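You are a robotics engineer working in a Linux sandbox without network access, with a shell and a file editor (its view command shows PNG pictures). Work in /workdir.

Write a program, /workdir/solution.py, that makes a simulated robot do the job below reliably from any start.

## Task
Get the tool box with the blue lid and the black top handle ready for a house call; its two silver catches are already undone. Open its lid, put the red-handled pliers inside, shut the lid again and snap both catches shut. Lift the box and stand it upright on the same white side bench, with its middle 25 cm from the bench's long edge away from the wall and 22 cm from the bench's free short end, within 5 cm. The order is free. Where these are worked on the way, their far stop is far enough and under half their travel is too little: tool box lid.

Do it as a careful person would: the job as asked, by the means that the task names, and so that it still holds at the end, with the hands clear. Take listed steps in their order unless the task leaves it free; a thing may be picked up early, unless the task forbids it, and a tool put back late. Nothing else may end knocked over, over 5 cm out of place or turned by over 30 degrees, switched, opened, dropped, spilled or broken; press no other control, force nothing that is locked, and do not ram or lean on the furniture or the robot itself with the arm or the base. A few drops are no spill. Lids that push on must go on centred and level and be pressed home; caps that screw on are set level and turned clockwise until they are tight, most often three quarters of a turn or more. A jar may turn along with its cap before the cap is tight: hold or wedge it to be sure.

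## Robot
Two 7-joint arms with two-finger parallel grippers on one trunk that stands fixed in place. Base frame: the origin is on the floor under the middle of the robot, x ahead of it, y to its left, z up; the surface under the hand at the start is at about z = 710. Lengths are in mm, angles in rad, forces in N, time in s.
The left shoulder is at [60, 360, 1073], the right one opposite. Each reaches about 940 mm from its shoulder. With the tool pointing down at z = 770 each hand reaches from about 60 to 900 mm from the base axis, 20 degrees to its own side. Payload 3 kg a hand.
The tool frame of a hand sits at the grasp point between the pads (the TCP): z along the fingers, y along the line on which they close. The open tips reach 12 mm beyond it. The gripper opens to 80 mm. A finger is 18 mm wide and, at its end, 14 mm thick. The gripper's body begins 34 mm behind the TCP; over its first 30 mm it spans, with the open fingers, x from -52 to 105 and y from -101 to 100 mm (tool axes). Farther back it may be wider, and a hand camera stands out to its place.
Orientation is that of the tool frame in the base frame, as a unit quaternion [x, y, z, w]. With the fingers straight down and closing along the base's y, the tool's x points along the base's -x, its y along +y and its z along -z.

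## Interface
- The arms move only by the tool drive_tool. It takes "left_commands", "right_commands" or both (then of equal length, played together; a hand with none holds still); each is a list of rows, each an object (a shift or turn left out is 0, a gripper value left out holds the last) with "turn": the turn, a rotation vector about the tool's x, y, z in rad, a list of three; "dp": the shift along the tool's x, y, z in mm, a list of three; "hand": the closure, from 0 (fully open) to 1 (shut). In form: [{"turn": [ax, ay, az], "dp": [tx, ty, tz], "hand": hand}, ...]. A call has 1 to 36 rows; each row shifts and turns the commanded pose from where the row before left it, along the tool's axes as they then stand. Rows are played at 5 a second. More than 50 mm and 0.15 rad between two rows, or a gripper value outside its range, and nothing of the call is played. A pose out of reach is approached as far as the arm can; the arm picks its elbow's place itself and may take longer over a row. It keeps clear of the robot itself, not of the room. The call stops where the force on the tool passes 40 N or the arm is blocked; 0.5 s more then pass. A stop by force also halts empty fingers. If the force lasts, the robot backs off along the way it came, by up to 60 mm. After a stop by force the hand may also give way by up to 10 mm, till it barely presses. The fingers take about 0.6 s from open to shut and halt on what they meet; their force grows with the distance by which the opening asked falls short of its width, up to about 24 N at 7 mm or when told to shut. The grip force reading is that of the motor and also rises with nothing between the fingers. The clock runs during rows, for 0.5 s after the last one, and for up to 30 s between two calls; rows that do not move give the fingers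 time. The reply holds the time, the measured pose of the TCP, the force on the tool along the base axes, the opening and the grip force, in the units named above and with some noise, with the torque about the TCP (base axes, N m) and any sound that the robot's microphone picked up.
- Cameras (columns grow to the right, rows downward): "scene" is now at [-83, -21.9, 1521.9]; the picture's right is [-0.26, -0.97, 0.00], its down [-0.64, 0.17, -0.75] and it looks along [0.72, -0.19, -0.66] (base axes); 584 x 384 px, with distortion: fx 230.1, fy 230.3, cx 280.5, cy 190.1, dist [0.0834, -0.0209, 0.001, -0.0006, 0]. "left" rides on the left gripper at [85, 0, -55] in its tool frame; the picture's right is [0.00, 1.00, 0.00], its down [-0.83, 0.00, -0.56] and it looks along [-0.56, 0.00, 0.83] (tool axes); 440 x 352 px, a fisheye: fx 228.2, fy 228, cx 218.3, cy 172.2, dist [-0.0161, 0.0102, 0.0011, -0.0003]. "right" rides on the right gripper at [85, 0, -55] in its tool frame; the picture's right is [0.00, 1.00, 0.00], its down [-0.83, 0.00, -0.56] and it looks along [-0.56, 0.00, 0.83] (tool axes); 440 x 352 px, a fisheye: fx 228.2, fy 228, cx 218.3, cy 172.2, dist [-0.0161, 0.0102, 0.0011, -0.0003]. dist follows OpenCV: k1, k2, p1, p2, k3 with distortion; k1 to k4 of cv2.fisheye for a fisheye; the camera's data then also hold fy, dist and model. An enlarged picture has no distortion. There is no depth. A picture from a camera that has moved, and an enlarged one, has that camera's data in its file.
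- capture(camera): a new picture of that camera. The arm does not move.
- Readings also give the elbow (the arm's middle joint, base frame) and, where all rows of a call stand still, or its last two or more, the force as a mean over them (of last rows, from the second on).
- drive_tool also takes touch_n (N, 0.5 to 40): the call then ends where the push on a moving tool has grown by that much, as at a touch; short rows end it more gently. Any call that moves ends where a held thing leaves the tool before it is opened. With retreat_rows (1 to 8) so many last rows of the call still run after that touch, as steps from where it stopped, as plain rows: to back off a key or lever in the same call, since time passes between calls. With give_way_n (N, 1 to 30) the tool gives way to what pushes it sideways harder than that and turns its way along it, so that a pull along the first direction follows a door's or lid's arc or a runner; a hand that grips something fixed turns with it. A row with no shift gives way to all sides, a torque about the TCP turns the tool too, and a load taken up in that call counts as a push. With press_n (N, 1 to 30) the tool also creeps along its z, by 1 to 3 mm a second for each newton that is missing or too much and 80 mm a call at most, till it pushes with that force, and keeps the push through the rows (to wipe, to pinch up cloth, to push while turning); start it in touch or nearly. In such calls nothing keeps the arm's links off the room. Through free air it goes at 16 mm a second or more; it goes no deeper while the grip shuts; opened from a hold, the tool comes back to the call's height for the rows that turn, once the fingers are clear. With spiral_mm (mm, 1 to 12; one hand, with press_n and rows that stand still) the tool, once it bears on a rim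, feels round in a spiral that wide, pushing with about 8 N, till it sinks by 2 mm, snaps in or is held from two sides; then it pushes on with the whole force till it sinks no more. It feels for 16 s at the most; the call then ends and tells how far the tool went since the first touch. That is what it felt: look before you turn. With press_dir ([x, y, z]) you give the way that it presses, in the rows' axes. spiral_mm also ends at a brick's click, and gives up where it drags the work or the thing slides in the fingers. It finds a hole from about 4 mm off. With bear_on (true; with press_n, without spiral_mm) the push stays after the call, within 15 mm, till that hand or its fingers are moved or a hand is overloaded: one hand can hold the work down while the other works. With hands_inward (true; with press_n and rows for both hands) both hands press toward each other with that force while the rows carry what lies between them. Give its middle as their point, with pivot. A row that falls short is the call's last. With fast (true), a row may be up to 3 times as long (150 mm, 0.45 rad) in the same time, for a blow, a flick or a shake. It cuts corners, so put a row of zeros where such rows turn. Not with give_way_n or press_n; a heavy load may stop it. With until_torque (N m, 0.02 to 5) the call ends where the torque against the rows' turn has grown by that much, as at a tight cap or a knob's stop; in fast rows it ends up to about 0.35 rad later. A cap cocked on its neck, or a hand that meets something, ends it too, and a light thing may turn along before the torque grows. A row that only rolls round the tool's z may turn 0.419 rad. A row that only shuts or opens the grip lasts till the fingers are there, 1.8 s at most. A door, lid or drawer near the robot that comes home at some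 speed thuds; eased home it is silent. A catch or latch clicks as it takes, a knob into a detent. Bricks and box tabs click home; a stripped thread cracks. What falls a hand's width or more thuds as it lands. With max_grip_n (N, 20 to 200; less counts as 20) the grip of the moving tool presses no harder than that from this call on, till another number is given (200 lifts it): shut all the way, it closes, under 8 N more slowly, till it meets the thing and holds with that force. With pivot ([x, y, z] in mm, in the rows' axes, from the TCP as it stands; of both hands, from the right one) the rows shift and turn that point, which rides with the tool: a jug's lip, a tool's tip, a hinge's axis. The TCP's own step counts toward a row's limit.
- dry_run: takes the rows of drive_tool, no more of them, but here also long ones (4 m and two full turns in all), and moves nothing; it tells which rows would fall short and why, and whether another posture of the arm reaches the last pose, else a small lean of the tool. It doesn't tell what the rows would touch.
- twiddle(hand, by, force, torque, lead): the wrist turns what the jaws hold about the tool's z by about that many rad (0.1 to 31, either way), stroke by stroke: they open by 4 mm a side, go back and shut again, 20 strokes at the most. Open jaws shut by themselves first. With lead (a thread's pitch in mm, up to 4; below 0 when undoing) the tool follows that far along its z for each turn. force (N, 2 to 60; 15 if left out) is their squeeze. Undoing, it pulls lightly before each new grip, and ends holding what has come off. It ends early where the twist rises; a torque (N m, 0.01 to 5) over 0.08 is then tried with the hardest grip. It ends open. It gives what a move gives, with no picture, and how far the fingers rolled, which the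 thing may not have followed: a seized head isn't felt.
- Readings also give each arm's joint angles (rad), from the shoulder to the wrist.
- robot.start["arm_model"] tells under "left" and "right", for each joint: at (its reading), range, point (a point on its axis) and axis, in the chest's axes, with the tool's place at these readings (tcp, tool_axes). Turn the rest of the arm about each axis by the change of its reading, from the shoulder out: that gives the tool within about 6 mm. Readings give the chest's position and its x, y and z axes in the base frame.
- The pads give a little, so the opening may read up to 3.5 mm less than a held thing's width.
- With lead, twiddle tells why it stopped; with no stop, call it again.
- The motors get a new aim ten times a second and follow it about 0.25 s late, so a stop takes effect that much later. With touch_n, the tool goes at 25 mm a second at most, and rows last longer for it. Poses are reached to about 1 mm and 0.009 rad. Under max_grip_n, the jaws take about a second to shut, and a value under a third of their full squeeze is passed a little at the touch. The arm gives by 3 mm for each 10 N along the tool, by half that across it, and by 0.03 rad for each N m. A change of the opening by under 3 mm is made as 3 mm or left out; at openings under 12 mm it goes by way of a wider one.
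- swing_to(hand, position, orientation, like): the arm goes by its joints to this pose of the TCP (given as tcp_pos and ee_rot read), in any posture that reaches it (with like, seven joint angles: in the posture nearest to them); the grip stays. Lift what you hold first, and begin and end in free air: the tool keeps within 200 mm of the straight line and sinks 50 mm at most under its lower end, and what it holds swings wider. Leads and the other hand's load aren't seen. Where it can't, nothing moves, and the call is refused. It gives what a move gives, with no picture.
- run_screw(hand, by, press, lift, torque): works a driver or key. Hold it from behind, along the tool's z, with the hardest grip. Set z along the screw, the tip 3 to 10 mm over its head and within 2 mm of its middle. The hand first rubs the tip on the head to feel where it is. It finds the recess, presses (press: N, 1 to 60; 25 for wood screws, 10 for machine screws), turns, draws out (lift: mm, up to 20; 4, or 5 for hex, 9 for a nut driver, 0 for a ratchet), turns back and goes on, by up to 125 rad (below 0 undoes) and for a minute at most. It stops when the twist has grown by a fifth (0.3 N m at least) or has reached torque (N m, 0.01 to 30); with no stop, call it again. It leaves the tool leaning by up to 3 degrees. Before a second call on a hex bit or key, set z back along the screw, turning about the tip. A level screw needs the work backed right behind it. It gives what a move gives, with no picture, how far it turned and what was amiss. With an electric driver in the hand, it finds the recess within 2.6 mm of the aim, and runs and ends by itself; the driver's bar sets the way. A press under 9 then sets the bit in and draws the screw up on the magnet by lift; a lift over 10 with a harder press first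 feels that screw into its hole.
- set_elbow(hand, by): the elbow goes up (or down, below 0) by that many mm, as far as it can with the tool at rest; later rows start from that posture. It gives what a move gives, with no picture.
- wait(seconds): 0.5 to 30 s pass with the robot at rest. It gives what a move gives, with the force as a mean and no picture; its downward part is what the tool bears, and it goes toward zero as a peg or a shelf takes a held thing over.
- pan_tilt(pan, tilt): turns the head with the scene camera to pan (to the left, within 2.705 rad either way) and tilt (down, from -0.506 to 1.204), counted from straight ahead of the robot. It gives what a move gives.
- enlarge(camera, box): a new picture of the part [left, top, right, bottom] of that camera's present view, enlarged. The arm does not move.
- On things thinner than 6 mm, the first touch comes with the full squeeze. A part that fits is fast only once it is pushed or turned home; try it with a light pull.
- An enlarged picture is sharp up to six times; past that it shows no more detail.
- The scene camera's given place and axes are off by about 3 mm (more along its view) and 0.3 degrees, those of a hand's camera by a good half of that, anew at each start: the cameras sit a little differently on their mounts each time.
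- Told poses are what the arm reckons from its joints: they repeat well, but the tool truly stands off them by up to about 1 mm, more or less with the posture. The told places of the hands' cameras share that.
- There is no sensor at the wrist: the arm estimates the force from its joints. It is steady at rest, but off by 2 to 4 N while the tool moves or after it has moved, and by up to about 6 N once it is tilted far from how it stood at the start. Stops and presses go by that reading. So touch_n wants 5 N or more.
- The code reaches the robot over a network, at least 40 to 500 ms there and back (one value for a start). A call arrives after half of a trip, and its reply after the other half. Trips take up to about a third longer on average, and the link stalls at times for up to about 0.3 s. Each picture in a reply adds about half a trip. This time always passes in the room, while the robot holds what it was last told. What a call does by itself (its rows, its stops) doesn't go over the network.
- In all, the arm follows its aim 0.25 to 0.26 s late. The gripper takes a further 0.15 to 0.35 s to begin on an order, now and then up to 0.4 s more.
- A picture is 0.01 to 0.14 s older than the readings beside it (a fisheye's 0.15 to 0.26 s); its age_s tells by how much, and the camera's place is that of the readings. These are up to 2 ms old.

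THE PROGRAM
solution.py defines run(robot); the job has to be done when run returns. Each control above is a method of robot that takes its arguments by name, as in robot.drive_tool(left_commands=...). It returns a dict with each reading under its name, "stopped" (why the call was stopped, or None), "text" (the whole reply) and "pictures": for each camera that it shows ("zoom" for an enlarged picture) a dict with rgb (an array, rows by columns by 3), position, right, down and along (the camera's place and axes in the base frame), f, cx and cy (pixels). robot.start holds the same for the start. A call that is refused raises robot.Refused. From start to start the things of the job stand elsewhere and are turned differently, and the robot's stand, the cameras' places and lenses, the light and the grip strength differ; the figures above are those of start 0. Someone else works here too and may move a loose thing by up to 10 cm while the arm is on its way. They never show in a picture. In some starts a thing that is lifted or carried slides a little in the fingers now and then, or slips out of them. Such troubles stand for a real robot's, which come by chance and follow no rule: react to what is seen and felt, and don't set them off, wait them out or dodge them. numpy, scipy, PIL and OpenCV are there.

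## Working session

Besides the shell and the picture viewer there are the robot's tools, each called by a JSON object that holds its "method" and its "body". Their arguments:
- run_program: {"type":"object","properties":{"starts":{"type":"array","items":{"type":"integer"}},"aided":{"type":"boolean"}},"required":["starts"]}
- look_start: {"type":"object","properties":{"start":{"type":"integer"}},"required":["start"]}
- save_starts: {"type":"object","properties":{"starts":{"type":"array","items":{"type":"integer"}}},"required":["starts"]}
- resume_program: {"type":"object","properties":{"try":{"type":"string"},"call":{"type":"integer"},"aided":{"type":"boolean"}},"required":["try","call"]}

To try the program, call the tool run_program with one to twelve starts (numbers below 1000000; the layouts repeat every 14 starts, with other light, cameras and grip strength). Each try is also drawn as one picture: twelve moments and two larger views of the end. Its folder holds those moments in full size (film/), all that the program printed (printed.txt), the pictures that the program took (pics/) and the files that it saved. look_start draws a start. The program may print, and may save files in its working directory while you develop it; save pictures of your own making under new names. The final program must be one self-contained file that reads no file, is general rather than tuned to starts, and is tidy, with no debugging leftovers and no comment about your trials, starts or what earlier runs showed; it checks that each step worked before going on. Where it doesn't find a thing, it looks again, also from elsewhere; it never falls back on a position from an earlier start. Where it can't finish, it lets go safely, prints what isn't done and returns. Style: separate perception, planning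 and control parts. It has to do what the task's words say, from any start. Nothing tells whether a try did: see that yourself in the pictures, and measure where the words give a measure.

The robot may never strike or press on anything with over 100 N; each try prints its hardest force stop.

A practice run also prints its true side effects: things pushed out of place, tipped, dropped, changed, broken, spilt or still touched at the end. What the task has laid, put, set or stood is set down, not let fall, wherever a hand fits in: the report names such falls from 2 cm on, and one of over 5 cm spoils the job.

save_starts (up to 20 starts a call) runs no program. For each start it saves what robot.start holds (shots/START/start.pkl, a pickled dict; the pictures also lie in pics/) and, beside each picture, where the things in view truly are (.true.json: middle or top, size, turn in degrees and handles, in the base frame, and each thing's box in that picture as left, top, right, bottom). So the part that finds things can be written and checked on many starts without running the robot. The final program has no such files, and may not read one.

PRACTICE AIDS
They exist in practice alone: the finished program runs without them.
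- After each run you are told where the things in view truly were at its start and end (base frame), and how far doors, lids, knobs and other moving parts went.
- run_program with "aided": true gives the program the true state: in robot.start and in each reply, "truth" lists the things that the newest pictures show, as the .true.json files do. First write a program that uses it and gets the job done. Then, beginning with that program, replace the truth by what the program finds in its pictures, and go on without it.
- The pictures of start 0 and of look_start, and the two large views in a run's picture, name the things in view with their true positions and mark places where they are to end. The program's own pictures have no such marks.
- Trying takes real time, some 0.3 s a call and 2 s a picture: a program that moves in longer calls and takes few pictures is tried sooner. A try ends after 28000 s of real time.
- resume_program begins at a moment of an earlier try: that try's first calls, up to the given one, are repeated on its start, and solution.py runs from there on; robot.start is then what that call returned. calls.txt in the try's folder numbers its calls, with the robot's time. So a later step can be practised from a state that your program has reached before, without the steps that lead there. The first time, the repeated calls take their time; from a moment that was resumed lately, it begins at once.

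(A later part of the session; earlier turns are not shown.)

```bash
cd /workdir && cat src/a_geom.py src/b_perc.py
```

```text
"""Put the pliers into the tool box, shut and latch it, and carry it to its place on the bench.

Lengths are in mm and poses are 4 x 4 matrices in the base frame. The bench's frame has its origin
on the free corner of the top, x along the long edge and y along the short end, toward the wall.
The box's frame has its origin under the box's middle, with x toward the catches.
"""
import itertools
from collections import Counter, namedtuple
from contextlib import contextmanager, suppress
from dataclasses import dataclass, replace
from functools import partial

import cv2
import numpy as np
from scipy.ndimage import map_coordinates
from scipy.optimize import least_squares
from scipy.spatial.transform import Rotation

# ------------------------------------------------------------------------------------------------
# The job and the sizes of the things
# ------------------------------------------------------------------------------------------------
GOAL = np.array([220.0, 250.0])             # from the short end, from the long edge
BENCH_Z, BENCH_DEPTH, BENCH_SLAB = 710.0, 800.0, 25.0

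HALF_DEPTH, HALF_LENGTH, FLOOR_Z, RIM_Z, LID_Z = 100.0, 200.0, 3.0, 124.0, 175.0
HINGE, LID_OPEN = np.array([-102.0, 0.0, 124.0]), 105.0
TAB, TAB_WIDTH = np.array([112.0, 0.0, 128.0]), 70.0
BAR_Z, BAR_WIDTH, BAR_HALF_LENGTH = 203.0, 17.0, 74.0
CATCH_PIVOT, CATCH_WIDTH, CATCH_OPEN = np.array([106.0, 112.0, 92.0]), 36.0, 90.0
SIDES = (-1, 1)

# Spheres that make up the shut pliers, which lie along x with the head first: x, y, z, radius.
ALONG_HANDLE = np.linspace(-9, 81, 46)
PLIERS_HANDLES = np.vstack([np.column_stack([
    ALONG_HANDLE, side * np.interp(ALONG_HANDLE, (-9, 3, 23, 43), (15.3, 16.6, 19.4, 20.7)),
    np.full(46, 8.0), np.interp(ALONG_HANDLE, (-7, 3, 23), (7.8, 7.0, 6.3))]) for side in SIDES])
PLIERS_BULK = np.vstack([PLIERS_HANDLES[::9], [(-80, 0, 8, 7), (-62, 0, 8, 12), (-42, 0, 8, 12)]])
PLIERS_PIVOT, PLIERS_WIDTH = -45.0, 54.0

HANDS = ("left", "right")
TIP = 13.0                                  # how far the fingertips reach beyond the TCP
FULL_GAP, FINGER_WIDTH = 80.0, 18.0


class Failed(Exception):
    """A step could not be done."""


# ------------------------------------------------------------------------------------------------
# Geometry
# ------------------------------------------------------------------------------------------------
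def shift(x=0.0, y=0.0, z=0.0):
    pose = np.eye(4)
    pose[:3, 3] = x, y, z
    return pose


def turn(axis, degrees):
    pose = np.eye(4)
    i, j = {"x": (1, 2), "y": (2, 0), "z": (0, 1)}[axis]
    pose[i, i] = pose[j, j] = np.cos(np.radians(degrees))
    pose[j, i] = np.sin(np.radians(degrees))
    pose[i, j] = -pose[j, i]
    return pose


def flat_pose(x, y, degrees):
    """A frame that lies on the bench top."""
    return shift(x, y, BENCH_Z) @ turn("z", degrees)


def heading(pose):
    return np.degrees(np.arctan2(pose[1, 0], pose[0, 0]))


def inverse(pose):
    return np.linalg.inv(pose)


def apply(pose, points):
    return np.asarray(points, float) @ pose[:3, :3].T + pose[:3, 3]


def apply_each(poses, points):
    """The points as each of many poses places them."""
    return np.asarray(points, float) @ poses[..., :3, :3].swapaxes(-1, -2) + poses[..., None, :3, 3]


def raised(pose, height):
    return shift(z=height) @ pose


def distance(a, b):
    return np.linalg.norm(a[:3, 3] - b[:3, 3])


def rotation_between(a, b):
    """The rotation vector, in a's axes, that turns pose a into pose b."""
    return Rotation.from_matrix(a[:3, :3].T @ b[:3, :3]).as_rotvec()


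def densify(poses, step, angle):
    """The poses with others in between, no more than step mm and angle rad apart."""
    dense = [poses[0]]
    for a, b in zip(poses, poses[1:]):
        spin = rotation_between(a, b)
        count = max(1, int(np.ceil(max(distance(a, b) / step, np.linalg.norm(spin) / angle))))
        for part in np.arange(1, count + 1) / count:
            pose = shift(*((1 - part) * a[:3, 3] + part * b[:3, 3]))
            pose[:3, :3] = a[:3, :3] @ Rotation.from_rotvec(part * spin).as_matrix()
            dense.append(pose)
    return dense


def lid_pose(angle):
    """Takes points of the shut lid to where they are at that opening, in the box's frame."""
    return shift(*HINGE) @ turn("y", -angle) @ shift(*-HINGE)


def catch_pose(side, angle):
    """A catch's frame in the box's frame: at its pivot, with z along the plate when shut."""
    return shift(*CATCH_PIVOT * (1, side, 1)) @ turn("y", angle)


def handle_centres(spread):
    """The centres of the handles' spheres when the pliers stand open by so many degrees."""
    return np.vstack([apply(shift(PLIERS_PIVOT) @ turn("z", side * spread / 2) @ shift(-PLIERS_PIVOT), half)
                      for side, half in zip(SIDES, np.split(PLIERS_HANDLES[:, :3], 2))])


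@dataclass
class Scene:
    """What is known about the things."""
    bench: np.ndarray
    free_length: float                      # of the bench, from its short end to the clutter
    box: np.ndarray
    lid: float = 0.0
    catches: tuple = (CATCH_OPEN, CATCH_OPEN)
    pliers: np.ndarray = None               # under their middle, x toward the handles
    spread: float = 0.0                     # how far the pliers stand open, in degrees
    load: np.ndarray = None                 # the pliers' pose in the tool's frame, while held

    def catch(self, side):
        return self.catches[SIDES.index(side)]

    def with_catch(self, side, angle):
        return replace(self, catches=tuple(angle if each == side else self.catch(each) for each in SIDES))


NOWHERE = Scene(flat_pose(6000, 0, 0), 0.0, flat_pose(6000, 0, 0))       # before anything is found


def is_in_box(scene, pose):
    return bool((np.abs(apply(inverse(scene.box), pose[:3, 3])[:2]) < (HALF_DEPTH, HALF_LENGTH)).all())


def block(frame, low, high):
    """A cuboid between two corners in a frame, as the pose of its middle and its half sizes."""
    low, high = np.array(low, float), np.array(high, float)
    return frame @ shift(*(low + high) / 2), np.abs(high - low) / 2


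def box_parts(scene):
    """The tool box as a list of (colour, block), its body first."""
    x, y, lid = HALF_DEPTH, HALF_LENGTH, scene.box @ lid_pose(scene.lid)
    parts = [("dark", block(scene.box, (-x, -y, 0), (x, y, RIM_Z))),
             ("blue", block(lid, (-x, -y, RIM_Z), (x, y, LID_Z))),
             ("blue", block(lid, (x, -150, RIM_Z), (108, 150, 132))),
             ("blue", block(lid, (108, -TAB_WIDTH / 2, RIM_Z), (115.7, TAB_WIDTH / 2, 132))),
             ("dark", block(lid, (-BAR_WIDTH / 2, -BAR_HALF_LENGTH, BAR_Z - 4),
                            (BAR_WIDTH / 2, BAR_HALF_LENGTH, BAR_Z + 4)))]
    for side in SIDES:
        catch = scene.box @ catch_pose(side, scene.catch(side))
        parts += [("dark", block(lid, (-7, side * 64, LID_Z), (7, side * BAR_HALF_LENGTH, BAR_Z - 4))),
                  ("silver", block(catch, (4.2, -17.7, -3), (6.2, 17.7, 43))),
                  ("silver", block(catch, (-2, -17.7, -2), (4.2, 17.7, 2))),
                  ("silver", block(catch, (-4, -17.7, 41), (4.2, 17.7, 43))),
                  ("silver", block(catch, (6.2, -10, 41), (18.5, 10, 43)))]
    return parts


# ------------------------------------------------------------------------------------------------
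# Perception
# ------------------------------------------------------------------------------------------------
def blueness(rgb):
    return (rgb[..., 2] - rgb[..., 0]) / (rgb.sum(axis=-1) + 30)


def redness(rgb):
    red, green, blue = np.moveaxis(rgb, -1, 0)
    return (red - green - np.maximum(green - blue, 0)) / (red + green + blue + 30)


BLUE, RED = 0.075, 0.18


def white_balance(picture):
    """Gains that take a camera's colour cast out of the walls and other pale things."""
    rgb = picture["rgb"].reshape(-1, 3).astype(float)
    pale = np.median(rgb[(rgb.min(axis=1) > np.median(rgb.min(axis=1))) & (rgb.max(axis=1) < 250)], axis=0)
    return pale.mean() / pale


def sample(image, pixels):
    return map_coordinates(image, [pixels[..., 1], pixels[..., 0]], order=1, mode="nearest")


class View:
    """A picture with its camera, and the blocks of the robot that stand in front of the things."""

    def __init__(self, camera, picture, gains):
        self.camera = camera
        self.rgb = (picture["rgb"] * gains).astype(np.float32)
        self.red = redness(cv2.GaussianBlur(self.rgb, (0, 0), 0.7))
        self.size = np.array(self.rgb.shape[1::-1])
        self.origin = np.array(picture["position"], float)
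        self.axes = np.array([picture[axis] for axis in ("right", "down", "along")], float)
        self.focal = np.array([picture["f"], picture.get("fy", picture["f"])], float)
        self.centre = np.array([picture["cx"], picture["cy"]]) - 0.5        # pixels count from their middles
        self.fisheye = picture.get("model") == "fisheye"
        self.dist = np.array(picture.get("dist", np.zeros(5)), float)
        self.screens = []

    def project(self, points):
        x, y, z = np.moveaxis((points - self.origin) @ self.axes.T, -1, 0)
        if self.fisheye:
            radius = np.hypot(x, y) + 1e-9
            angle = np.minimum(np.arctan2(radius, z), 1.6)
            scale = angle * np.polyval([*self.dist[::-1], 1], angle ** 2) / radius
            x, y = x * scale, y * scale
        else:
            z = np.maximum(z, np.hypot(x, y) / 2 + 1e-9)
            x, y = x / z, y / z
            k1, k2, p1, p2, k3 = self.dist
            r2 = x * x + y * y
            scale = np.polyval([k3, k2, k1, 1], r2) + 2 * p1 * y + 2 * p2 * x
            x, y = x * scale + p2 * r2, y * scale + p1 * r2
        return np.stack([x, y], axis=-1) * self.focal + self.centre

    def rays(self, pixels):
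        flat = ((pixels - self.centre) / self.focal).reshape(-1, 2)
        if self.fisheye:
            angle = radius = np.linalg.norm(flat, axis=1) + 1e-9
            for _ in range(6):
                angle = radius / np.polyval([*self.dist[::-1], 1], np.minimum(angle, 1.6) ** 2)
            rays = np.column_stack([flat * (np.sin(angle) / radius)[:, None], np.cos(angle)])
        else:
            flat = cv2.undistortPoints(flat[:, None], np.eye(3), self.dist)[:, 0]
            rays = np.column_stack([flat, np.ones(len(flat))])
        rays = rays @ self.axes
        return (rays / np.linalg.norm(rays, axis=1, keepdims=True)).reshape(*pixels.shape[:-1], 3)

    def on_level(self, pixels, height):
        """Where the pixels' rays meet a level plane that high over the bench."""
        rays = self.rays(pixels)
        return self.origin + rays * (BENCH_Z + height - self.origin[2]) / np.minimum(rays[..., 2:], -1e-3)

    def shows(self, pixels, border=3):
        inside = ((pixels > border) & (pixels < self.size - 1 - border)).all(axis=-1)
        if self.fisheye:
            inside &= np.linalg.norm(pixels - self.centre, axis=-1) < 0.555 * self.size[0] - border
        return inside

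    def colours(self, pixels):
        return np.stack([sample(self.rgb[..., i], pixels) for i in range(3)], axis=-1)

    def first_hits(self, rays, blocks):
        """For each ray, the index of the first block that it meets, or -1, and the distance."""
        index, depth = np.full(rays.shape[:-1], -1), np.full(rays.shape[:-1], np.inf)
        for i, (pose, half) in enumerate(blocks):
            eye, way = (self.origin - pose[:3, 3]) @ pose[:3, :3], rays @ pose[:3, :3] + 1e-12
            low, high = (-half - eye) / way, (half - eye) / way
            enter, leave = np.minimum(low, high).max(axis=-1), np.maximum(low, high).min(axis=-1)
            hit = (0 < enter) & (enter < leave) & (enter < depth)
            index[hit], depth[hit] = i, enter[hit]
        return index, depth

    def frame_round(self, points):
        """The part of the picture to enlarge so that it holds the points."""
        pixels = self.project(points)
        low, high = pixels.min(axis=0), pixels.max(axis=0)
        half = self.size / 2 * np.clip(((high - low + 20) / self.size).max(), 1 / 6, 1)
        middle = np.clip((low + high) / 2, half, self.size - half)
        return [int(value) for value in (*(middle - half), *(middle + half))]


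def hand_screens(tool, gap):
    """A hand's body and fingers, as its own camera has them in view."""
    return [block(tool, (-30, -105, -100), (26, 105, -33))] + [
        block(tool, (-12, side * (gap / 2 - 1), low), (12, side * (gap / 2 + width), high))
        for side in SIDES for low, high, width in ((-34, -6, 29), (-6, TIP + 2, 20))]


def mount_error(view, tool, gap):
    """How far a hand's camera sits from its told place, in the tool's axes, as its fingers show it."""
    seam = np.vstack([np.linspace((9, 9, -4), (9, 9, 7), 14), np.linspace((7, 8.2, -6), (-7, 8.2, -6), 14)])
    off_pad = np.repeat([(0, 1, 0), (0, 0, -1)], 14, axis=0)
    error = np.zeros(3)
    for step in (1.0, 0.3, 0.1):
        errors = error + step * np.array(list(itertools.product(range(-5, 6), repeat=3)))
        contrast = 0
        for side, sign in itertools.product(SIDES, repeat=2):
            points = (seam + (0, gap / 2, 0) + sign * max(step, 0.5) * off_pad) * (1, side, 1)
            colours = view.colours(view.project(apply(tool, points - errors[:, None])))
            contrast = contrast + sign * np.sqrt(colours.sum(axis=-1)).mean(axis=1)
        error = errors[np.argmax(contrast - 0.03 * np.sum(errors ** 2, axis=1))]
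    return error


def softened(misses, scale):
    """Residuals for a least-squares fit in which the misses far over the scale count little."""
    return np.sign(misses) * np.sqrt(np.log1p((misses / scale) ** 2)) * scale


def corners(part):
    pose, half = part
    return apply(pose, half * np.array(list(itertools.product(SIDES, repeat=3))))


def blobs(mask, smallest):
    """The connected parts of a mask as arrays of pixels, the largest first."""
    count, labels, stats, _ = cv2.connectedComponentsWithStats(mask.astype(np.uint8))
    order = sorted(range(1, count), key=lambda i: -stats[i, cv2.CC_STAT_AREA])
    return [np.argwhere(labels == i)[:, ::-1] for i in order if stats[i, cv2.CC_STAT_AREA] >= smallest]


# ---- The bench
def top_view(view, frame, xs, ys):
    """The points of a grid in a frame's plane, indexed by x and y, and their colours."""
    points = apply(frame, np.stack(np.meshgrid(xs, ys, [0.0], indexing="ij"), axis=-1)[:, :, 0])
    pixels = view.project(points)
    return points, view.colours(pixels) * view.shows(pixels)[..., None]


def paleness(rgb):
    """High on the bench top, low on the brown floor and on dark things."""
    return np.maximum(rgb[..., 1] - 2.5 * np.maximum(rgb[..., 0] - rgb[..., 1], 0), 0)


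def find_bench(view, box):
    """The bench's frame, from the pale square corner that has the box within it; or None."""
    step, length = 4.0, 90
    grid = np.arange(-1000, 400, step)
    reach = int(BENCH_DEPTH / step)

    def best_corner(angle):
        frame = flat_pose(*box[:2, 3], angle)
< truncated lines 348-438 >
...::-1]
    return Outline(*(field[good] for field in (owner, local, normal, length, onward[:, 1] > 0, *seen.T[1:3])))


def part_points(parts, owner, local):
    poses = np.array([pose for _, (pose, _) in parts])[owner]
    return np.einsum("nij,nj->ni", poses[:, :3, :3], local) + poses[:, :3, 3]


def find_edges(view, pixels, outline, reach):
    """Where, along its normal, each expected edge lies, and which ones were found."""
    steps = np.arange(-reach - 2, reach + 2.1, 0.5)
    line = pixels[:, None] + outline.normal[:, None] * steps[:, None]
    beside = outline.normal[:, None, ::-1] * (1, -1)
    rgb = sum(view.colours(line + beside * offset) for offset in (-1, 0, 1)) / 3
    inside, outside = rgb[:, :-8], rgb[:, 8:]
    slope = np.linalg.norm(rgb[:, 5:-3] - rgb[:, 3:-5], axis=-1)
    ratio = (outside.sum(axis=-1) + 15) / (inside.sum(axis=-1) + 15)
    fits = np.select(
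        [kind[:, None] for kind in (outline.inner == "blue", outline.inner == "dark", outline.outer == "dark")],
        [(blueness(inside) > BLUE) & (blueness(outside) < 0.6 * blueness(inside)),
         (ratio > 1.4) & (blueness(inside) < BLUE), ratio < 0.8], False)
    fits &= view.shows(line[:, 4:-4])
    steps = steps[4:-4]
    best = np.argmax(fits * np.sqrt(slope) / (1 + (steps / reach) ** 2), axis=1)
    rows = np.arange(len(best))
    before, peak, after = (slope[rows, np.clip(best + i, 0, len(steps) - 1)] for i in (-1, 0, 1))
    fine = np.clip(0.25 * (after - before) / np.maximum(2 * peak - before - after, 1e-6), -0.5, 0.5)
    return pixels + outline.normal * (steps[best] + fine)[:, None], fits[rows, best]


def fit_outline(view, vary, scales, colours, reaches):
    """Fits the scene that vary() makes of some numbers, each about its scale, to the picture.

    Gives the numbers, the outline and which of its points were found where they should be.
    """
    def placed(numbers):
        return view.project(part_points(box_parts(vary(numbers)), outline.part, outline.place))

    def misses(numbers):
        return np.sum((placed(numbers) - edges) * outline.normal, axis=1)

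    def residuals(numbers):
        soft = softened(misses(numbers)[found], max(reach / 5, 0.7))
        return np.r_[soft * np.sqrt(60 / len(found)), numbers / scales]

    numbers = np.zeros(len(scales))
    for reach in reaches:
        outline = outline_samples(view, vary(numbers), colours)
        if len(outline.part) < 15:
            return numbers, outline, np.zeros(len(outline.part), bool)
        edges, found = find_edges(view, placed(numbers), outline, reach)
        numbers = least_squares(residuals, numbers, x_scale=scales, max_nfev=15).x
    return numbers, outline, found & (np.abs(misses(numbers)) < 2)


def share(outline, hits, among):
    """The part of the length of some edges that was found."""
    return (outline.length * hits)[among].sum() / max(outline.length[among].sum(), 25)


def fit_box(view, scene):
    """The scene with the box and, if it is open, its lid as the picture has them; or None."""
    def vary(numbers):
        x, y, z, angle, lid = numbers
        return replace(scene, box=scene.box @ shift(x, y, z) @ turn("z", angle),
                       lid=scene.lid and scene.lid + lid)

    numbers, outline, hits = fit_outline(view, vary, np.array([15, 15, 2, 4, 10]), ("blue", "dark"), (24, 12, 5, 3))
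    blue, crosswise = share(outline, hits, outline.inner == "blue"), share(outline, hits, ~outline.lengthwise)
    return vary(numbers * (1, 1, 0, 1, 1)) if blue > 0.55 and crosswise > 0.42 and abs(numbers[2]) < 8 else None


def front_contrast(view, box):
    """How much brighter the places of the open catches are than the side of the box beside them."""
    def brightness(y):
        spots = [(x, side * y + aside, 87) for x in (114, 120) for side in SIDES for aside in (-8, 0, 8)]
        return view.colours(view.project(apply(box, spots))).mean()
    return brightness(CATCH_PIVOT[1]) / (min(brightness(CATCH_PIVOT[1] + step) for step in (-50, 50)) + 5)


def fit_box_either_way(view, scene):
    """Like fit_box, for a shut box of which it isn't known which side has the catches."""
    x, y, _ = apply(inverse(scene.box), view.origin)
    if abs(x) < abs(y) / 4:                 # neither long side can be seen from here
        return None
    near = scene.box if x > 0 else scene.box @ turn("z", 180)
    facing_us = fit_box(view, replace(scene, box=near))
    if facing_us and front_contrast(view, facing_us.box) > 1.3:
        return facing_us
    return fit_box(view, replace(scene, box=near @ turn("z", 180)))


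def fit_catch(view, scene, side):
    """The angle at which a catch is seen, or None; where the view leaves doubt, the angle expected."""
    def quality(angle):
        guess = scene.with_catch(side, angle)
        outline = outline_samples(view, guess, ("silver",))
        points = part_points(box_parts(guess), outline.part, outline.place)
        pixels = view.project(points)
        edges, found = find_edges(view, pixels, outline, 4)
        own = side * apply(inverse(scene.box), points)[:, 1] > 0
        hits = found / (1 + np.sum((edges - pixels) ** 2, axis=1) / 9)
        return share(outline, hits, own & ((outline.inner == "blue") | (outline.outer == "dark")))

    best, angle = max((quality(angle) - abs(angle - scene.catch(side)) / 600, angle)
                      for angle in (*range(0, 15), *range(15, 91, 3)))
    return angle if best > 0.4 else None


# ---- The pliers
def red_mask(view, allowed):
    """The red patches that allowed() takes, from their pixels."""
    mask = np.zeros(view.rgb.shape[:2], np.uint8)
    for patch in blobs(view.red > RED, 12):
        if allowed(patch):
            mask[patch[:, 1], patch[:, 0]] = 1
    return mask


def edge_rays(view, mask, fades_to):
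    """Rays along the edge of a red mask, where the redness falls that low and the hand is not in the way."""
    rows, columns = np.argwhere(mask[:, 1:] != mask[:, :-1]), np.argwhere(mask[1:] != mask[:-1])
    pixels = np.vstack([rows[:, ::-1] + (0.5, 0), columns[:, ::-1] + (0, 0.5)])
    sharp = sample(cv2.erode(view.red, np.ones((5, 5))), pixels) < fades_to
    pixels = pixels[sharp & view.shows(pixels)][::1 + len(pixels) // 400]
    rays = view.rays(pixels) if len(pixels) else np.empty((0, 3))
    return rays[view.first_hits(rays, view.screens)[0] < 0]


def fit_handles(view, rays, vary, scales):
    """Fits the pliers' pose and spread that vary() makes of some numbers to rays that graze the handles.

    Gives how well they fit, from 0 to 1, the pose and the spread.
    """
    def centres(numbers):
        pose, spread = vary(numbers)
        return apply(pose, handle_centres(spread))

    def misses(numbers):
        sights = centres(numbers) - view.origin
        squared = np.sum(sights ** 2, axis=1) - (rays @ sights.T) ** 2
        return (np.sqrt(np.maximum(squared, 0)) - PLIERS_HANDLES[:, 3]).min(axis=1)

    def residuals(numbers, scale):
        return np.r_[softened(misses(numbers), scale) * np.sqrt(60 / len(rays)), numbers / scales]

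    numbers = np.zeros(len(scales))
    if len(rays) < 30:
        return 0.0, *vary(numbers)
    for scale in (3.0, 1.0):
        numbers = least_squares(residuals, numbers, x_scale=scales / 10, max_nfev=25, args=(scale,)).x
    pixels = view.project(centres(numbers))
    seen = view.shows(pixels) & (view.first_hits(centres(numbers) - view.origin, view.screens)[1] > 1)
    covered = np.sum(sample(view.red, pixels[seen]) > RED / 3) / max(seen.sum(), 15)
    return covered * np.mean(1 / (1 + (misses(numbers) / 2) ** 2)), *vary(numbers)


def red_spots(view, scene):
    """Places on the free part of the bench that are red, the largest first."""
    xs, ys = np.arange(8, scene.free_length - 10, 3.0), np.arange(8, BENCH_DEPTH - 8, 3.0)
    points, colours = top_view(view, raised(scene.bench, 8), xs, ys)
    red = cv2.morphologyEx((redness(colours) > RED / 2).astype(np.uint8), cv2.MORPH_CLOSE, np.ones((13, 13)))
    return [points[patch[:, 1], patch[:, 0]].mean(axis=0) for patch in blobs(red, 25)]


def guess_pliers(view, mask):
    """For each of many headings, how well handles can cover the mask, with their pose and spread."""
    middle = view.on_level(np.argwhere(mask)[::5, ::-1].astype(float), 8).mean(axis=0)
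    nudges = np.array(list(itertools.product(range(-24, 25, 3), range(-24, 25, 3), [0])))
    depth = np.sqrt(cv2.distanceTransform(mask, cv2.DIST_L2, 3))
    for angle, spread in itertools.product(range(0, 360, 6), (0, 8, 16, 24)):
        pose = flat_pose(*middle[:2], angle) @ shift(-36)
        pixels = view.project(apply(pose, handle_centres(spread)[::7]) + nudges[:, None])
        cover = sample(depth, pixels).mean(axis=1)
        yield cover.max(), shift(*nudges[cover.argmax()]) @ pose, spread


def find_pliers(view, scene, spot, within):
    """The scene with the pliers as they are seen to lie on the bench near a spot; or None."""
    def lies_near(patch):
        places = view.on_level(patch.astype(float), 8)
        extent = np.ptp(places, axis=0).max()
        return np.linalg.norm(places.mean(axis=0)[:2] - spot[:2]) < within and 15 < extent < 150

    def vary(pose, spread, numbers):
        return pose @ shift(*numbers[:3]) @ turn("z", numbers[3]), spread + numbers[4]

    mask = red_mask(view, lies_near)
    if mask.sum() < 60:
        return None
    guesses = sorted(guess_pliers(view, mask), key=lambda guess: -guess[0])
    reversed_guess = next(guess for guess in guesses if guess[1][:3, 0] @ guesses[0][1][:3, 0] < 0)
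    fits = [fit_handles(view, edge_rays(view, mask, RED), partial(vary, pose, spread), np.array([30, 30, 1, 20, 10]))
            for _, pose, spread in (guesses[0], reversed_guess)]
    quality, pose, spread = max(fits, key=lambda fit: fit[0])
    return replace(scene, pliers=flat_pose(*pose[:2, 3], heading(pose)), spread=spread) if quality > 0.65 else None


def find_held_pliers(view, tool, load):
    """The pliers' pose in the tool's frame, starting from how they were taken; or None."""
    def vary(sag, numbers):
        x, y, z, droop, swivel = numbers
        return tool @ shift(x, y, z + 8) @ turn("y", droop + sag) @ turn("z", swivel) @ shift(z=-8) @ load, 0.0

    rays = edge_rays(view, red_mask(view, lambda patch: len(patch) > 250), RED / 3)     # not along highlights
    fits = [fit_handles(view, rays, partial(vary, sag), np.array([10, 2, 2, 15, 3])) for sag in (0, -20, -40)]
    quality, pose, _ = max(fits, key=lambda fit: fit[0])
    return inverse(tool) @ pose if quality > 0.5 else None


def pliers_in_box(view, scene):
    """Where along the open box red handles are seen within its walls; or None."""
    xs, ys = np.arange(-HALF_DEPTH + 8, HALF_DEPTH - 7, 3.0), np.arange(-HALF_LENGTH + 8, HALF_LENGTH - 7, 3.0)
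    points, colours = top_view(view, raised(scene.box, FLOOR_Z + 8), xs, ys)
    seen = view.first_hits(points - view.origin, box_blocks(scene) + view.screens)[1] > 1
    red = np.argwhere(seen & (redness(colours) > RED))
    return ys[red[:, 1]].mean() if len(red) > 33 else None


class Eyes:
    """Takes pictures and brings the scene up to date with them."""

    def __init__(self, control, start):
        self.control, self.head = control, start["head pan, tilt"]
        self.gains = {camera: white_balance(picture) for camera, picture in start["pictures"].items()}
        self.mounts = {hand: mount_error(View(hand, start["pictures"][hand], self.gains[hand]),
                                         control.tool(hand), control.gap(hand)) for hand in HANDS}

    def view(self, camera, frame=None):
        view = View(camera, self.control.picture(camera, frame), self.gains[camera])
        if camera in HANDS:
            tool = self.control.tool(camera)
            view.origin += tool[:3, :3] @ self.mounts[camera]
            view.screens = hand_screens(tool, self.control.gap(camera))
        return view

    def head_views(self):
        """Views from the head, turned one way after another."""
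        for pan, tilt in ((0, 0), (0.35, 0.1), (-0.35, 0.1)):
            self.control.turn_head(self.head[0] + pan, self.head[1] + tilt)
            yield self.view("scene")

    def wide_views(self):
        """Views from the head, and then from the hands."""
        return itertools.chain(self.head_views(), map(self.view, HANDS))

    def enlarged(self, view, blocks):
        return self.view(view.camera, view.frame_round(np.vstack([corners(part) for part in blocks])))

    def shut_box(self):
        """A scene with nothing but the shut box."""
        for view in self.wide_views():
            guessed = guess_box(view, NOWHERE, [0], range(0, 180, 5))
            found = guessed and fit_box_either_way(self.enlarged(view, box_blocks(guessed)), guessed)
            if found:
                return found
        raise Failed("the tool box was not found")

    def bench_under_box(self, scene):
        for view in self.head_views():
            bench = find_bench(view, scene.box)
            if bench is not None:
                scene = replace(scene, bench=bench)
                return replace(scene, free_length=find_free_length(view, scene))
        raise Failed("the bench was not found")

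    def box_from_afar(self, scene):
        for view in self.wide_views():
            guessed = guess_box(view, scene, (0, 70, 85, LID_OPEN), heading(scene.box) + np.arange(-60, 61, 5))
            found = guessed and fit_box(self.enlarged(view, box_blocks(guessed)), guessed)
            if found:
                return found
        raise Failed("the tool box was not found")

    def pliers_from_afar(self, scene):
        for view in self.wide_views():
            for spot in red_spots(view, scene)[:3]:
                close = self.enlarged(view, [block(shift(*spot), (-90, -90, -5), (90, 90, 5))])
                found = find_pliers(close, scene, spot, 80)
                if found:
                    return found
        return None

    def box_from_hand(self, hand, scene):
        found = fit_box(self.view(hand), scene)
        if not found:
            raise Failed("the tool box is not as expected")
        return found

    def catch_from_hand(self, side, hand, scene):
        view = self.view(hand)
        found = fit_box(view, scene)
        angle = found and fit_catch(view, found, side)
        if angle is None:
            raise Failed("the catch is not where expected")
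        return found.with_catch(side, CATCH_OPEN if angle > 75 else angle)

    def held_pliers(self, hand, load):
        """Where the held pliers are in the tool's frame; as they were taken, if that can't be seen."""
        seen = find_held_pliers(self.view(hand), self.control.tool(hand), load)
        return load if seen is None else seen

    def pliers_from_hand(self, hand, scene):
        found = find_pliers(self.view(hand), scene, scene.pliers[:3, 3], 220)
        if not found:
            raise Failed("the pliers are not where they were")
        return found
```

```bash
cd /workdir && sed -n 160,262p src/b_perc.py
```

```text
    """The bench's frame, from the pale square corner that has the box within it; or None."""
    step, length = 4.0, 90
    grid = np.arange(-1000, 400, step)
    reach = int(BENCH_DEPTH / step)

    def best_corner(angle):
        frame = flat_pose(*box[:2, 3], angle)
        pale = paleness(top_view(view, raised(frame, -BENCH_SLAB / 2), grid, grid)[1])
        pale = np.minimum(pale / (np.percentile(pale[170:330, 170:330], 85) + 1), 0.8)
        edges = []
        for image in (pale, pale.T):
            step_up = np.zeros_like(image)
            step_up[2:-2] = image[3:-1] + image[4:] - image[1:-3] - image[:-4]
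            sums = np.cumsum(step_up, axis=1)
            edges.append(np.maximum(np.roll(sums, -length, axis=1) - sums, 0) / (2 * length))
        score = np.sqrt(edges[0] * edges[1].T)[:240, 240 - reach + 15:240]
        i, j = np.unravel_index(score.argmax(), score.shape)
        return score[i, j], angle, frame @ shift(grid[i], grid[j + 240 - reach + 15])

    outward = np.degrees(np.arctan2(box[1, 3], box[0, 3]))
    best = max((best_corner(outward + angle) for angle in range(-120, 30, 3)), key=lambda found: found[0])
    best = max((best_corner(best[1] + angle) for angle in np.arange(-2.5, 2.6, 0.5)), key=lambda found: found[0])
    return best[2] if best[0] > 0.25 else None


def find_free_length(view, scene):
    """How far from its short end the bench is bare of dark things other than the box."""
    xs, ys = np.arange(30, 900, 3.0), np.arange(40, BENCH_DEPTH - 40, 3.0)
    points, colours = top_view(view, scene.bench, xs, ys)
    shade = [(pose, half + 12) for _, (pose, half) in box_parts(scene)]
    seen = view.first_hits(points - view.origin, shade)[0] < 0
    bright = colours.max(axis=-1)
    dark = seen & (bright < 0.42 * np.median(bright[:100][seen[:100]])) & (redness(colours) < RED / 2)
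    dark = cv2.morphologyEx(dark.astype(np.uint8), cv2.MORPH_OPEN, np.ones((14, 5), np.uint8))
    rows = np.flatnonzero(dark.any(axis=1))
    return xs[rows[0]] if len(rows) else xs[-1]


# ---- The box
def guess_box(view, scene, lids, headings):
    """The scene with that box and lid angle for which the lid best covers a blue patch; or None."""
    blue = cv2.morphologyEx((blueness(cv2.blur(view.rgb, (3, 3))) > BLUE).astype(np.uint8),
                            cv2.MORPH_CLOSE, np.ones((5, 5), np.uint8))
    best, least = None, 0.3
    for patch in blobs(blue, 300)[:4]:
        hull = cv2.convexHull(patch.astype(np.float32))[:, 0]
        for lid, angle in itertools.product(lids, headings):
            part = block(turn("z", angle) @ lid_pose(lid), (-HALF_DEPTH, -HALF_LENGTH, RIM_Z),
                         (HALF_DEPTH, HALF_LENGTH, LID_Z))
            aim = view.on_level((hull.min(axis=0) + hull.max(axis=0)) / 2, part[0][2, 3])
            place = aim - part[0][:3, 3]
            for _ in range(3):
                outline = cv2.convexHull(view.project(corners(part) + place).astype(np.float32))[:, 0]
                place += aim - view.on_level((outline.min(axis=0) + outline.max(axis=0)) / 2, part[0][2, 3])
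            common = cv2.intersectConvexConvex(hull, outline)[0]
            misfit = 1 - common / (cv2.contourArea(hull) + cv2.contourArea(outline) - common)
            if misfit < least and np.hypot(*place[:2]) < 1300:
                best, least = replace(scene, box=flat_pose(*place[:2], angle), lid=lid), misfit
    return best


Outline = namedtuple("Outline", "part place normal length lengthwise inner outer")


def outline_samples(view, scene, colours):
    """Points on the box's edges where one of the colours is seen to end.

    Gives each point's part and its place on that part; in the picture, its normal, pointing out of
    the colour, and its share of the edge's length; whether the edge runs along the box; and the
    colours on its inner and its outer side.
    """
    parts = box_parts(scene)
    owner, local, onward = [], [], []
    for i, (_, (_, half)) in enumerate(parts):
        for axis, (a, b) in itertools.product(range(3), itertools.product(SIDES, repeat=2)):
            spacing = 7.0 if half[axis] > 30 else 2.5
            count = int(2 * half[axis] / spacing)
            for along in (np.arange(count) + 0.5) / max(count, 1) * 2 - 1:
                owner.append(i)
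                local.append(half * np.roll((along, a, b), axis))
                onward.append(spacing * np.eye(3)[axis])
    owner, local, onward = np.array(owner), np.array(local), np.array(onward)
    points = part_points(parts, owner, local)
    pixels = view.project(points)
    tangent = view.project(part_points(parts, owner, local + onward)) - pixels
    length = np.linalg.norm(tangent, axis=1) + 1e-9
    normal = tangent[:, ::-1] * (1, -1) / length[:, None]
    names = np.array([name for name, _ in parts] + ["robot"] * len(view.screens) + ["room"])
    blocks = [part for _, part in parts] + view.screens
    across = pixels[:, None] + normal[:, None] * np.array([-2.5, -0.4, 0.4, 2.5])[:, None]
    seen = names[view.first_hits(view.rays(across), blocks)[0]]
    depth = view.first_hits(points - view.origin, [(pose, half - 0.2) for pose, half in blocks])[1]
    good = ((depth > 1) & view.shows(pixels, 5) & (seen != "robot").all(axis=1)
            & (seen[:, 0] == seen[:, 1]) & (seen[:, 1] != seen[:, 2]) & (seen[:, 2] == seen[:, 3])
            & np.isin(names[owner], colours))
    rank = {"blue": 0, "silver": 1, "dark": 2, "room": 3, "robot": 4}
    flip = np.array([rank[a] > rank[b] for a, b in seen[:, 1:3]])
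    normal[flip], seen[flip] = -normal[flip], seen[flip, ::-1]
    return Outline(*(field[good] for field in (owner, local, normal, length, onward[:, 1] > 0, *seen.T[1:3])))


def part_points(parts, owner, local):
    poses = np.array([pose for _, (pose, _) in parts])[owner]
```

```bash
cd /workdir && cat src/e_job.py src/d_ctrl.py; cat dev/lib.py
```

```text
# ------------------------------------------------------------------------------------------------
# The job
# ------------------------------------------------------------------------------------------------
SPEED, FEELING_SPEED, GENTLE_SPEED = 65.0, 25.0, 10.0
DRAG_FORCE = 14.0
ATTEMPTS = 12

# The openings that tell that the jaws hold the right thing.
TAB_GAPS, CATCH_GAPS, BAR_GAPS = ((width - 5, width + 4) for width in (TAB_WIDTH, CATCH_WIDTH, BAR_WIDTH))
PLIERS_GAPS, TAB_FACE_GAPS, ANY_GAP = (PLIERS_WIDTH - 12, PLIERS_WIDTH + 4), (4, 14), (-1, FULL_GAP)


def poses_of(way):
    return [pose for pose, _ in way]


class Job:
    """The steps of the job, each of which checks its result, and what they have got done."""

    def __init__(self, robot):
        self.planner = Planner(robot.start)
        self.control = Control(robot, self.planner)
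        self.eyes = Eyes(self.control, robot.start)
        self.scene = NOWHERE
        self.aside = None                   # where the pliers lie along the box, once they are in it
        self.latched = set()
        self.placed = False

    def steps_left(self):
        stowed = self.aside is not None
        steps = [(self.scene is NOWHERE, "find the tool box", self.survey),
                 (not stowed and self.scene.pliers is None, "find the pliers", self.find_pliers),
                 (not stowed and self.scene.lid < LID_STAYS, "open the lid", self.open_lid),
                 (not stowed, "put the pliers in", self.stow_pliers),
                 (not stowed or self.scene.lid > 0, "shut the lid", self.shut_lid),
                 (-1 not in self.latched, "snap the left catch", partial(self.latch, -1)),
                 (1 not in self.latched, "snap the right catch", partial(self.latch, 1)),
                 (not self.placed, "carry the box to its place", self.carry)]
        return [(name, step) for due, name, step in steps if due]

    # ---- Moves that all steps share
    def park(self):
        for hand in sorted(HANDS, key=lambda hand: -self.control.tool(hand)[2, 3]):
            self.control.park(hand, self.scene)

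    def go_to(self, plan):
        if plan is None:
            raise Failed("neither arm can get there")
        self.control.park(other_hand(plan.hand), self.scene)
        self.control.swing(plan.hand, plan.postures[0], self.scene)
        return plan.hand

    def can_follow(self, hand, way):
        way = [(self.control.tool(hand), way[0][1]), *way]
        return self.planner.follow(hand, way, self.control.joints(other_hand(hand)), self.control.joints(hand))

    def reach(self, make_way, options, look):
        """Brings a hand to where a way begins. Gives it, the way as seen from there, and its option."""
        for _ in range(4):
            plan = self.planner.choose(make_way, self.scene, options)
            hand = self.go_to(plan)
            self.scene = look(hand, self.scene)
            way = make_way(self.scene, plan.option)
            if distance(self.control.tool(hand), way[0][0]) < 25:
                if self.can_follow(hand, way):
                    return hand, way, plan.option
                options = [option for option in options if option is not plan.option]
        raise Failed("the hand found no way from where it looked")

    def follow(self, hand, poses, speed=SPEED, **options):
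        if not self.control.move(hand, poses, speed, **options):
            raise Failed(self.control.reply["stopped"] or "a pose was out of reach")

    @contextmanager
    def holding(self, hand, way, widths):
        """Grasps where the way says, and lets go afterwards; if it fails, where the thing was taken."""
        grasp = way[1][0]
        try:
            self.follow(hand, [way[0][0], grasp @ shift(z=-45)])
            self.control.move(hand, [grasp], FEELING_SPEED, touch_n=10)
            if distance(self.control.tool(hand), grasp) > 5:
                raise Failed("the fingers met something on the way to their hold")
            if not widths[0] < self.control.grip(hand, 0) < widths[1]:
                raise Failed("the jaws missed their hold")
            yield
        except Failed:
            self.control.call("wait", seconds=1)
            if 5 < self.control.gap(hand) < FULL_GAP - 3:
                self.put_back(hand, way)
            raise
        finally:
            self.control.grip(hand, FULL_GAP)
            back = self.control.aim[hand] @ inverse(way[-2][0]) @ way[-1][0]
            self.control.move(hand, [back], SPEED)

    def put_back(self, hand, way):
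        poses = densify(poses_of(way[1:-1]), 10, 0.1)
        passed = np.argmin([distance(pose, self.control.tool(hand)) for pose in poses])
        self.control.move(hand, poses[passed::-1], FEELING_SPEED, touch_n=20)

    def recover(self):
        """Clears the view and finds the box again."""
        self.park()
        if self.scene is not NOWHERE:
            self.scene = replace(self.eyes.box_from_afar(self.scene), pliers=None)

    # ---- The steps
    def survey(self):
        self.park()
        self.scene = self.eyes.bench_under_box(self.eyes.shut_box())

    def find_pliers(self):
        """Looks from the head, and then from above: into the open box and over the bench."""
        found = self.eyes.pliers_from_afar(self.scene)
        if found and is_in_box(found, found.pliers):
            found = None
        points = [self.scene.box[:3, 3]] + [apply(self.scene.bench, (250, y, 0)) for y in (200, 550)]
        while points and not found:
            point = points.pop(0)
            plan = self.planner.choose(partial(looking_way, point), self.scene, LOOK_OPTIONS)
            if plan:
                view = self.eyes.view(self.go_to(plan))
                self.aside = pliers_in_box(view, self.scene) if self.scene.lid > LID_STAYS else None
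                if self.aside is not None:
                    return
                found = find_pliers(view, self.scene, point, 400)
        if not found:
            raise Failed("the pliers were not found")
        self.scene = found

    def make_pliers_handy(self, opened):
        """Moves the pliers, unless they can be stowed in the opened box from where they lie."""
        for _ in range(3):
            if are_handy(self.planner, opened):
                return
            options = shift_options(self.planner, opened)
            if self.planner.choose(shift_way, self.scene, options):
                self.shift_pliers(options)
                return
            self.drag_pliers()
            opened = replace(opened, pliers=self.scene.pliers, spread=self.scene.spread)
        raise Failed("the pliers are not free to be taken")

    def shift_pliers(self, options):
        hand, way, (place, *_) = self.reach(shift_way, options, self.eyes.pliers_from_hand)
        with self.holding(hand, way, PLIERS_GAPS):
            self.follow(hand, poses_of(way[2:-2]))
            self.control.move(hand, [way[-2][0]], GENTLE_SPEED, touch_n=6)
        self.scene = self.eyes.pliers_from_hand(hand, replace(self.scene, pliers=place))

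    def drag_pliers(self):
        hand, way, (place, *_) = self.reach(drag_way, drag_options(self.scene), self.eyes.pliers_from_hand)
        above, first, last, _ = poses_of(way)
        self.control.grip(hand, 0)
        self.control.move(hand, [above, first @ shift(z=-30)], SPEED)
        self.control.move(hand, [first @ shift(z=6)], FEELING_SPEED, touch_n=6)
        if distance(self.control.tool(hand), first) < 8:
            self.control.rub(hand, last[:3, 3] - first[:3, 3], DRAG_FORCE, FEELING_SPEED)
        self.control.move(hand, [self.control.aim[hand] @ shift(z=-distance(above, first))], SPEED)
        self.control.grip(hand, FULL_GAP)
        self.scene = self.eyes.pliers_from_hand(hand, replace(self.scene, pliers=place))

    def open_lid(self):
        opened = with_lid_open(self.planner, self.scene)
        self.make_pliers_handy(opened)
        if distance(opened.box, self.scene.box) > 1:
            self.pull_box(distance(opened.box, self.scene.box) + 6)
            return
        hand, way, _ = self.reach(opening_way, LID_OPTIONS, self.eyes.box_from_hand)
        with self.holding(hand, way, TAB_GAPS):
            self.follow(hand, poses_of(way[2:-2]))
            self.control.move(hand, [way[-2][0]], FEELING_SPEED, touch_n=10)
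            self.scene = way[-1][1]
        self.scene = self.eyes.box_from_hand(hand, self.scene)

    def pull_box(self, length):
        hand, way, _ = self.reach(partial(pulling_way, length), PULL_OPTIONS, self.eyes.box_from_hand)
        with self.holding(hand, way, TAB_FACE_GAPS):
            self.follow(hand, poses_of(way[2:-1]), FEELING_SPEED)
            self.scene = way[-1][1]
        self.scene = self.eyes.box_from_hand(hand, self.scene)

    def stow_pliers(self):
        self.make_pliers_handy(self.scene)
        hand, way, (aside, about, _) = self.reach(stow_way, STOW_OPTIONS, self.eyes.pliers_from_hand)
        poses, taken = poses_of(way), inverse(pliers_grip())
        risen = next(i for i in range(2, len(poses)) if poses[i][2, 3] > BENCH_Z + HIGH)
        with self.holding(hand, way, PLIERS_GAPS):
            self.follow(hand, poses[2:risen + 1])
            hanging = apply(poses[risen] @ self.eyes.held_pliers(hand, taken), PLIERS_BULK[:, :3])
            if hanging[:, 2].min() < BENCH_Z + RIM_Z + 15:
                raise Failed("the pliers hang too low to pass the rim")
            self.follow(hand, poses[risen + 1:-2])
            along = apply(inverse(self.eyes.held_pliers(hand, taken)), (0, 0, 8))[0]
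            down = stowed_pose(self.scene, aside, about) @ pliers_grip(np.clip(along, HOLD - 10, HOLD + 14))
            self.follow(hand, [raised(down, HIGH - FLOOR_Z)])
            self.follow(hand, [raised(down, 20)], FEELING_SPEED, touch_n=10)
            self.control.move(hand, [raised(down, -2)], GENTLE_SPEED, touch_n=6)
        self.aside = pliers_in_box(self.eyes.view(hand), self.scene)
        if self.aside is None:
            raise Failed("the pliers are not seen in the box")

    def shut_lid(self):
        hand, way, _ = self.reach(shutting_way, LID_OPTIONS, self.eyes.box_from_hand)
        with self.holding(hand, way, TAB_GAPS):
            self.follow(hand, poses_of(way[2:-2]))
            self.control.move(hand, [raised(way[-2][0], -3)], GENTLE_SPEED / 2, touch_n=10)
            self.scene = way[-1][1]
        self.scene = self.eyes.box_from_hand(hand, self.scene)

    def latch(self, side):
        look = partial(self.eyes.catch_from_hand, side)
        clicks = self.control.clicks
        if self.scene.catch(side) > 2 * CATCH_UP:
            hand, way, _ = self.reach(partial(swing_way, side), SWING_OPTIONS, look)
            with self.holding(hand, way, CATCH_GAPS):
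                self.follow(hand, poses_of(way[2:-1]), 40)
                self.scene = way[-1][1]
        hand, way, _ = self.reach(partial(squeeze_way, side), SQUEEZE_OPTIONS, look)
        with self.holding(hand, way, ANY_GAP):
            for pose in poses_of(way[2:-1]):
                if self.control.clicks == clicks:
                    self.control.move(hand, [pose], GENTLE_SPEED)
        if self.control.clicks == clicks:
            self.scene = look(hand, self.scene)
            if self.scene.catch(side) > CATCH_UP / 2:
                raise Failed("the catch did not snap")
        self.scene = self.scene.with_catch(side, 0.0)
        self.latched.add(side)

    def carry(self):
        hand, way, _ = self.reach(partial(carry_way, self.aside), CARRY_OPTIONS, self.eyes.box_from_hand)
        with self.holding(hand, way, BAR_GAPS):
            self.follow(hand, poses_of(way[2:-2]))
            self.control.move(hand, [raised(way[-2][0], -3)], GENTLE_SPEED, touch_n=20)
            self.scene = way[-1][1]
        self.recover()
        self.placed = distance(self.scene.box, goal_pose(self.scene, False)) < 25
        if not self.placed:
            raise Failed("the box is not in its place")


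def run(robot):
    job, attempts = Job(robot), Counter()
    while steps := job.steps_left():
        name, step = steps[0]
        attempts[name] += 1
        if attempts[name] > ATTEMPTS:
            print("Not done:", ", ".join(name for name, _ in steps))
            return
        try:
            step()
        except Failed as failure:
            print(f"Could not {name}: {failure}")
            with suppress(Failed):
                job.recover()
    print("The tool box is packed, latched and in its place.")

# ------------------------------------------------------------------------------------------------
# Control
# ------------------------------------------------------------------------------------------------
class Control:
    """Moves the robot and keeps its latest readings and the poses that it was told to hold."""

    def __init__(self, robot, planner):
        self.robot, self.planner = robot, planner
        self.reply = dict(robot.start)
        self.aim = {hand: self.tool(hand) for hand in HANDS}
        self.clicks = 0

    def call(self, name, **arguments):
        try:
            reply = getattr(self.robot, name)(**arguments)
        except self.robot.Refused as refusal:
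            raise Failed(f"{name} was refused: {refusal}")
        self.reply.update(reply)
        self.clicks += reply["text"].count("click")
        return reply

    def tool(self, hand):
        pose = shift(*self.reply[hand + "_tcp_pos"])
        pose[:3, :3] = Rotation.from_quat(self.reply[hand + "_ee_rot"]).as_matrix()
        return pose

    def joints(self, hand):
        return np.array(self.reply[hand + "_joint angles"])

    def gap(self, hand):
        return self.reply[hand + "_finger_gap"]

    def picture(self, camera, frame=None):
        if frame:
            return self.call("enlarge", camera=camera, box=frame)["pictures"]["zoom"]
        self.call("wait", seconds=0.5)
        return self.call("capture", camera=camera)["pictures"][camera]

    def turn_head(self, pan, tilt):
        self.call("pan_tilt", pan=float(pan), tilt=float(tilt))

    def grip(self, hand, gap):
        rows = [{"hand": float(np.clip(1 - gap / FULL_GAP, 0, 1))}, {}, {}]
        self.call("drive_tool", **{hand + "_commands": rows})
        return self.gap(hand)

    def move(self, hand, poses, speed, **options):
        """Drives the tool through poses, at mm/s. Tells whether it got to the end."""
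        dense = densify([self.aim[hand]] + list(poses), speed / 5, min(0.1, speed / 500))
        for first in range(0, len(dense) - 1, 36):
            part = dense[first:first + 37]
            rows = [{"dp": (inverse(a) @ b)[:3, 3].tolist(), "turn": rotation_between(a, b).tolist()}
                    for a, b in zip(part, part[1:])]
            reply = self.call("drive_tool", **{hand + "_commands": rows}, **options)
            if reply["stopped"] or "out of reach" in reply["text"]:
                self.aim[hand] = self.tool(hand)
                return False
            self.aim[hand] = part[-1]
        return True

    def rub(self, hand, offset, force, speed):
        """Bears down with the tool and moves it by an offset, in the base frame."""
        down = (-self.tool(hand)[2, :3]).tolist()
        self.call("drive_tool", **{hand + "_commands": [{}] * 5}, press_n=force, press_dir=down)
        self.move(hand, [shift(*offset) @ self.aim[hand]], speed, press_n=force, press_dir=down)
        self.aim[hand] = self.tool(hand)

    def swing(self, hand, posture, scene):
        """Takes the arm through free air into a posture."""
        arm = self.planner.arms[hand]
        if np.abs(posture - self.joints(hand)).max() < 0.03:
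            return
        stops = self.planner.swing(hand, self.joints(hand), posture, scene, self.joints(other_hand(hand)))
        if stops is None:
            raise Failed(f"there is no free way for the {hand} arm")
        for stop in stops:
            begin = self.joints(hand)
            count = int(np.ceil(np.abs((stop - begin) * (1, 1, 1, 1, 0.6, 0.6, 0.4)).max() / 0.7))
            for q in np.linspace(begin, stop, count + 1)[1:]:
                pose = arm.forward(q)[0][0]
                reply = self.call("swing_to", hand=hand, position=pose[:3, 3].tolist(), like=q.tolist(),
                                  orientation=Rotation.from_matrix(pose[:3, :3]).as_quat().tolist())
                self.aim[hand] = self.tool(hand) if reply["stopped"] else pose
                if reply["stopped"]:
                    raise Failed(f"the {hand} arm was stopped: {reply['stopped']}")

    def park(self, hand, scene):
        self.swing(hand, self.planner.parked[hand], scene)

import json,pickle,sys,os,glob
_src=''.join(open('/workdir/'+f).read() for f in ['src/a_geom.py','src/b_perc.py','src/c_plan.py','src/c_ways.py','src/d_ctrl.py','src/e_job.py','dev/dbg.py'] if os.path.exists('/workdir/'+f))
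exec(_src)
def start(i): return pickle.load(open(f'/workdir/shots/{i}/start.pkl','rb'))
def truths(i): return {k['name']:k for k in json.load(open(f'/workdir/shots/{i}/pics/000_scene.true.json'))['things']}
def true_scene(i):
    t=truths(i); return Scene(true_bench(i),504,true_box(t),pliers=true_pliers(t))
from PIL import Image
def err(a,b):
    if b is None: return '       none        '
    r=inverse(a)@b; return f"{r[0,3]:6.1f}{r[1,3]:6.1f}{heading(r):7.1f}"
def overlay(v,sc,colours=("blue","dark"),k=3,reach=4):
    im=cv2.resize(v.rgb.clip(0,255).astype(np.uint8),None,fx=k,fy=k,interpolation=cv2.INTER_CUBIC)
    o=outline_samples(v,sc,colours); px=v.project(part_points(box_parts(sc),o.part,o.place))
    e,f=find_edges(v,px,o,reach)
    for p,q,ff in zip(px,e,f):
        cv2.circle(im,tuple(np.round((p+.5)*k-.5).astype(int)),1,(255,255,0) if ff else (255,0,0),-1)
        if ff: cv2.circle(im,tuple(np.round((q+.5)*k-.5).astype(int)),1,(0,255,0),-1)
    return im
def show(ims,cols=3,out='/workdir/tmp/v.png'):
    w=max(i.shape[1] for i in ims);h=max(i.shape[0] for i in ims); cols=min(cols,len(ims))
    W=Image.new('RGB',(w*cols,h*((len(ims)+cols-1)//cols)))
    for k,i in enumerate(ims): W.paste(Image.fromarray(i),(w*(k%cols),h*(k//cols)))
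    W.save(out)
def why(P,hand,way):
    arm=P.arms[hand]; q=P.postures_at(hand,way[0][0]); other=P.parked[other_hand(hand)]
    if not len(q): return 'no posture'
    for k,((a,_),(b,sc)) in enumerate(zip(way[:1]+way,way)):
        for pose in densify([a,b],35,.15)[1:]:
            m,arr=arm.solve(q,pose,4); good=arr&(np.abs(m-q).max(1)<.5)
            M=np.column_stack([arm.slack(m),*P.gaps(hand,m,sc,other)]); ok=good&(M>(0.06,12,2)).all(1)
            if not ok.any():
                j=np.argmax(good*1000+np.min(M/(0.06,12,2),axis=1))
                c,r=arm.spheres(m[j]); g=gap_to_blocks(c,box_blocks(sc))-r; w=gap_to_blocks(c,room_blocks(sc))-r
                return f'seg {k}/{len(way)} arrived {good[j]} M {M[j].round(2).tolist()} box sph {g.argmin()}:{g.min():.0f} room sph {w[0,1:].argmin()+1}:{w[0,1:].min():.0f} q {m[j]} at {apply(inverse(sc.box),pose[:3,3])}'
            q=m[ok]
    return 'ok'

def load(f):
    d,args,t=pickle.load(open(f,'rb')); v=View.__new__(View); v.__dict__.update(d); v.rgb=v.rgb.astype(np.float32); v.red=redness(cv2.GaussianBlur(v.rgb,(0,0),.7))
    if getattr(v,'camera','scene')!='scene' and not hasattr(v,'cal') and 'held' not in f:
        v.origin=v.origin+v.tool[:3,:3]@mount_error(v,v.tool,79.9); v.cal=True
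    return v,[Scene(**a) if isinstance(a,dict) else a for a in args],t
```

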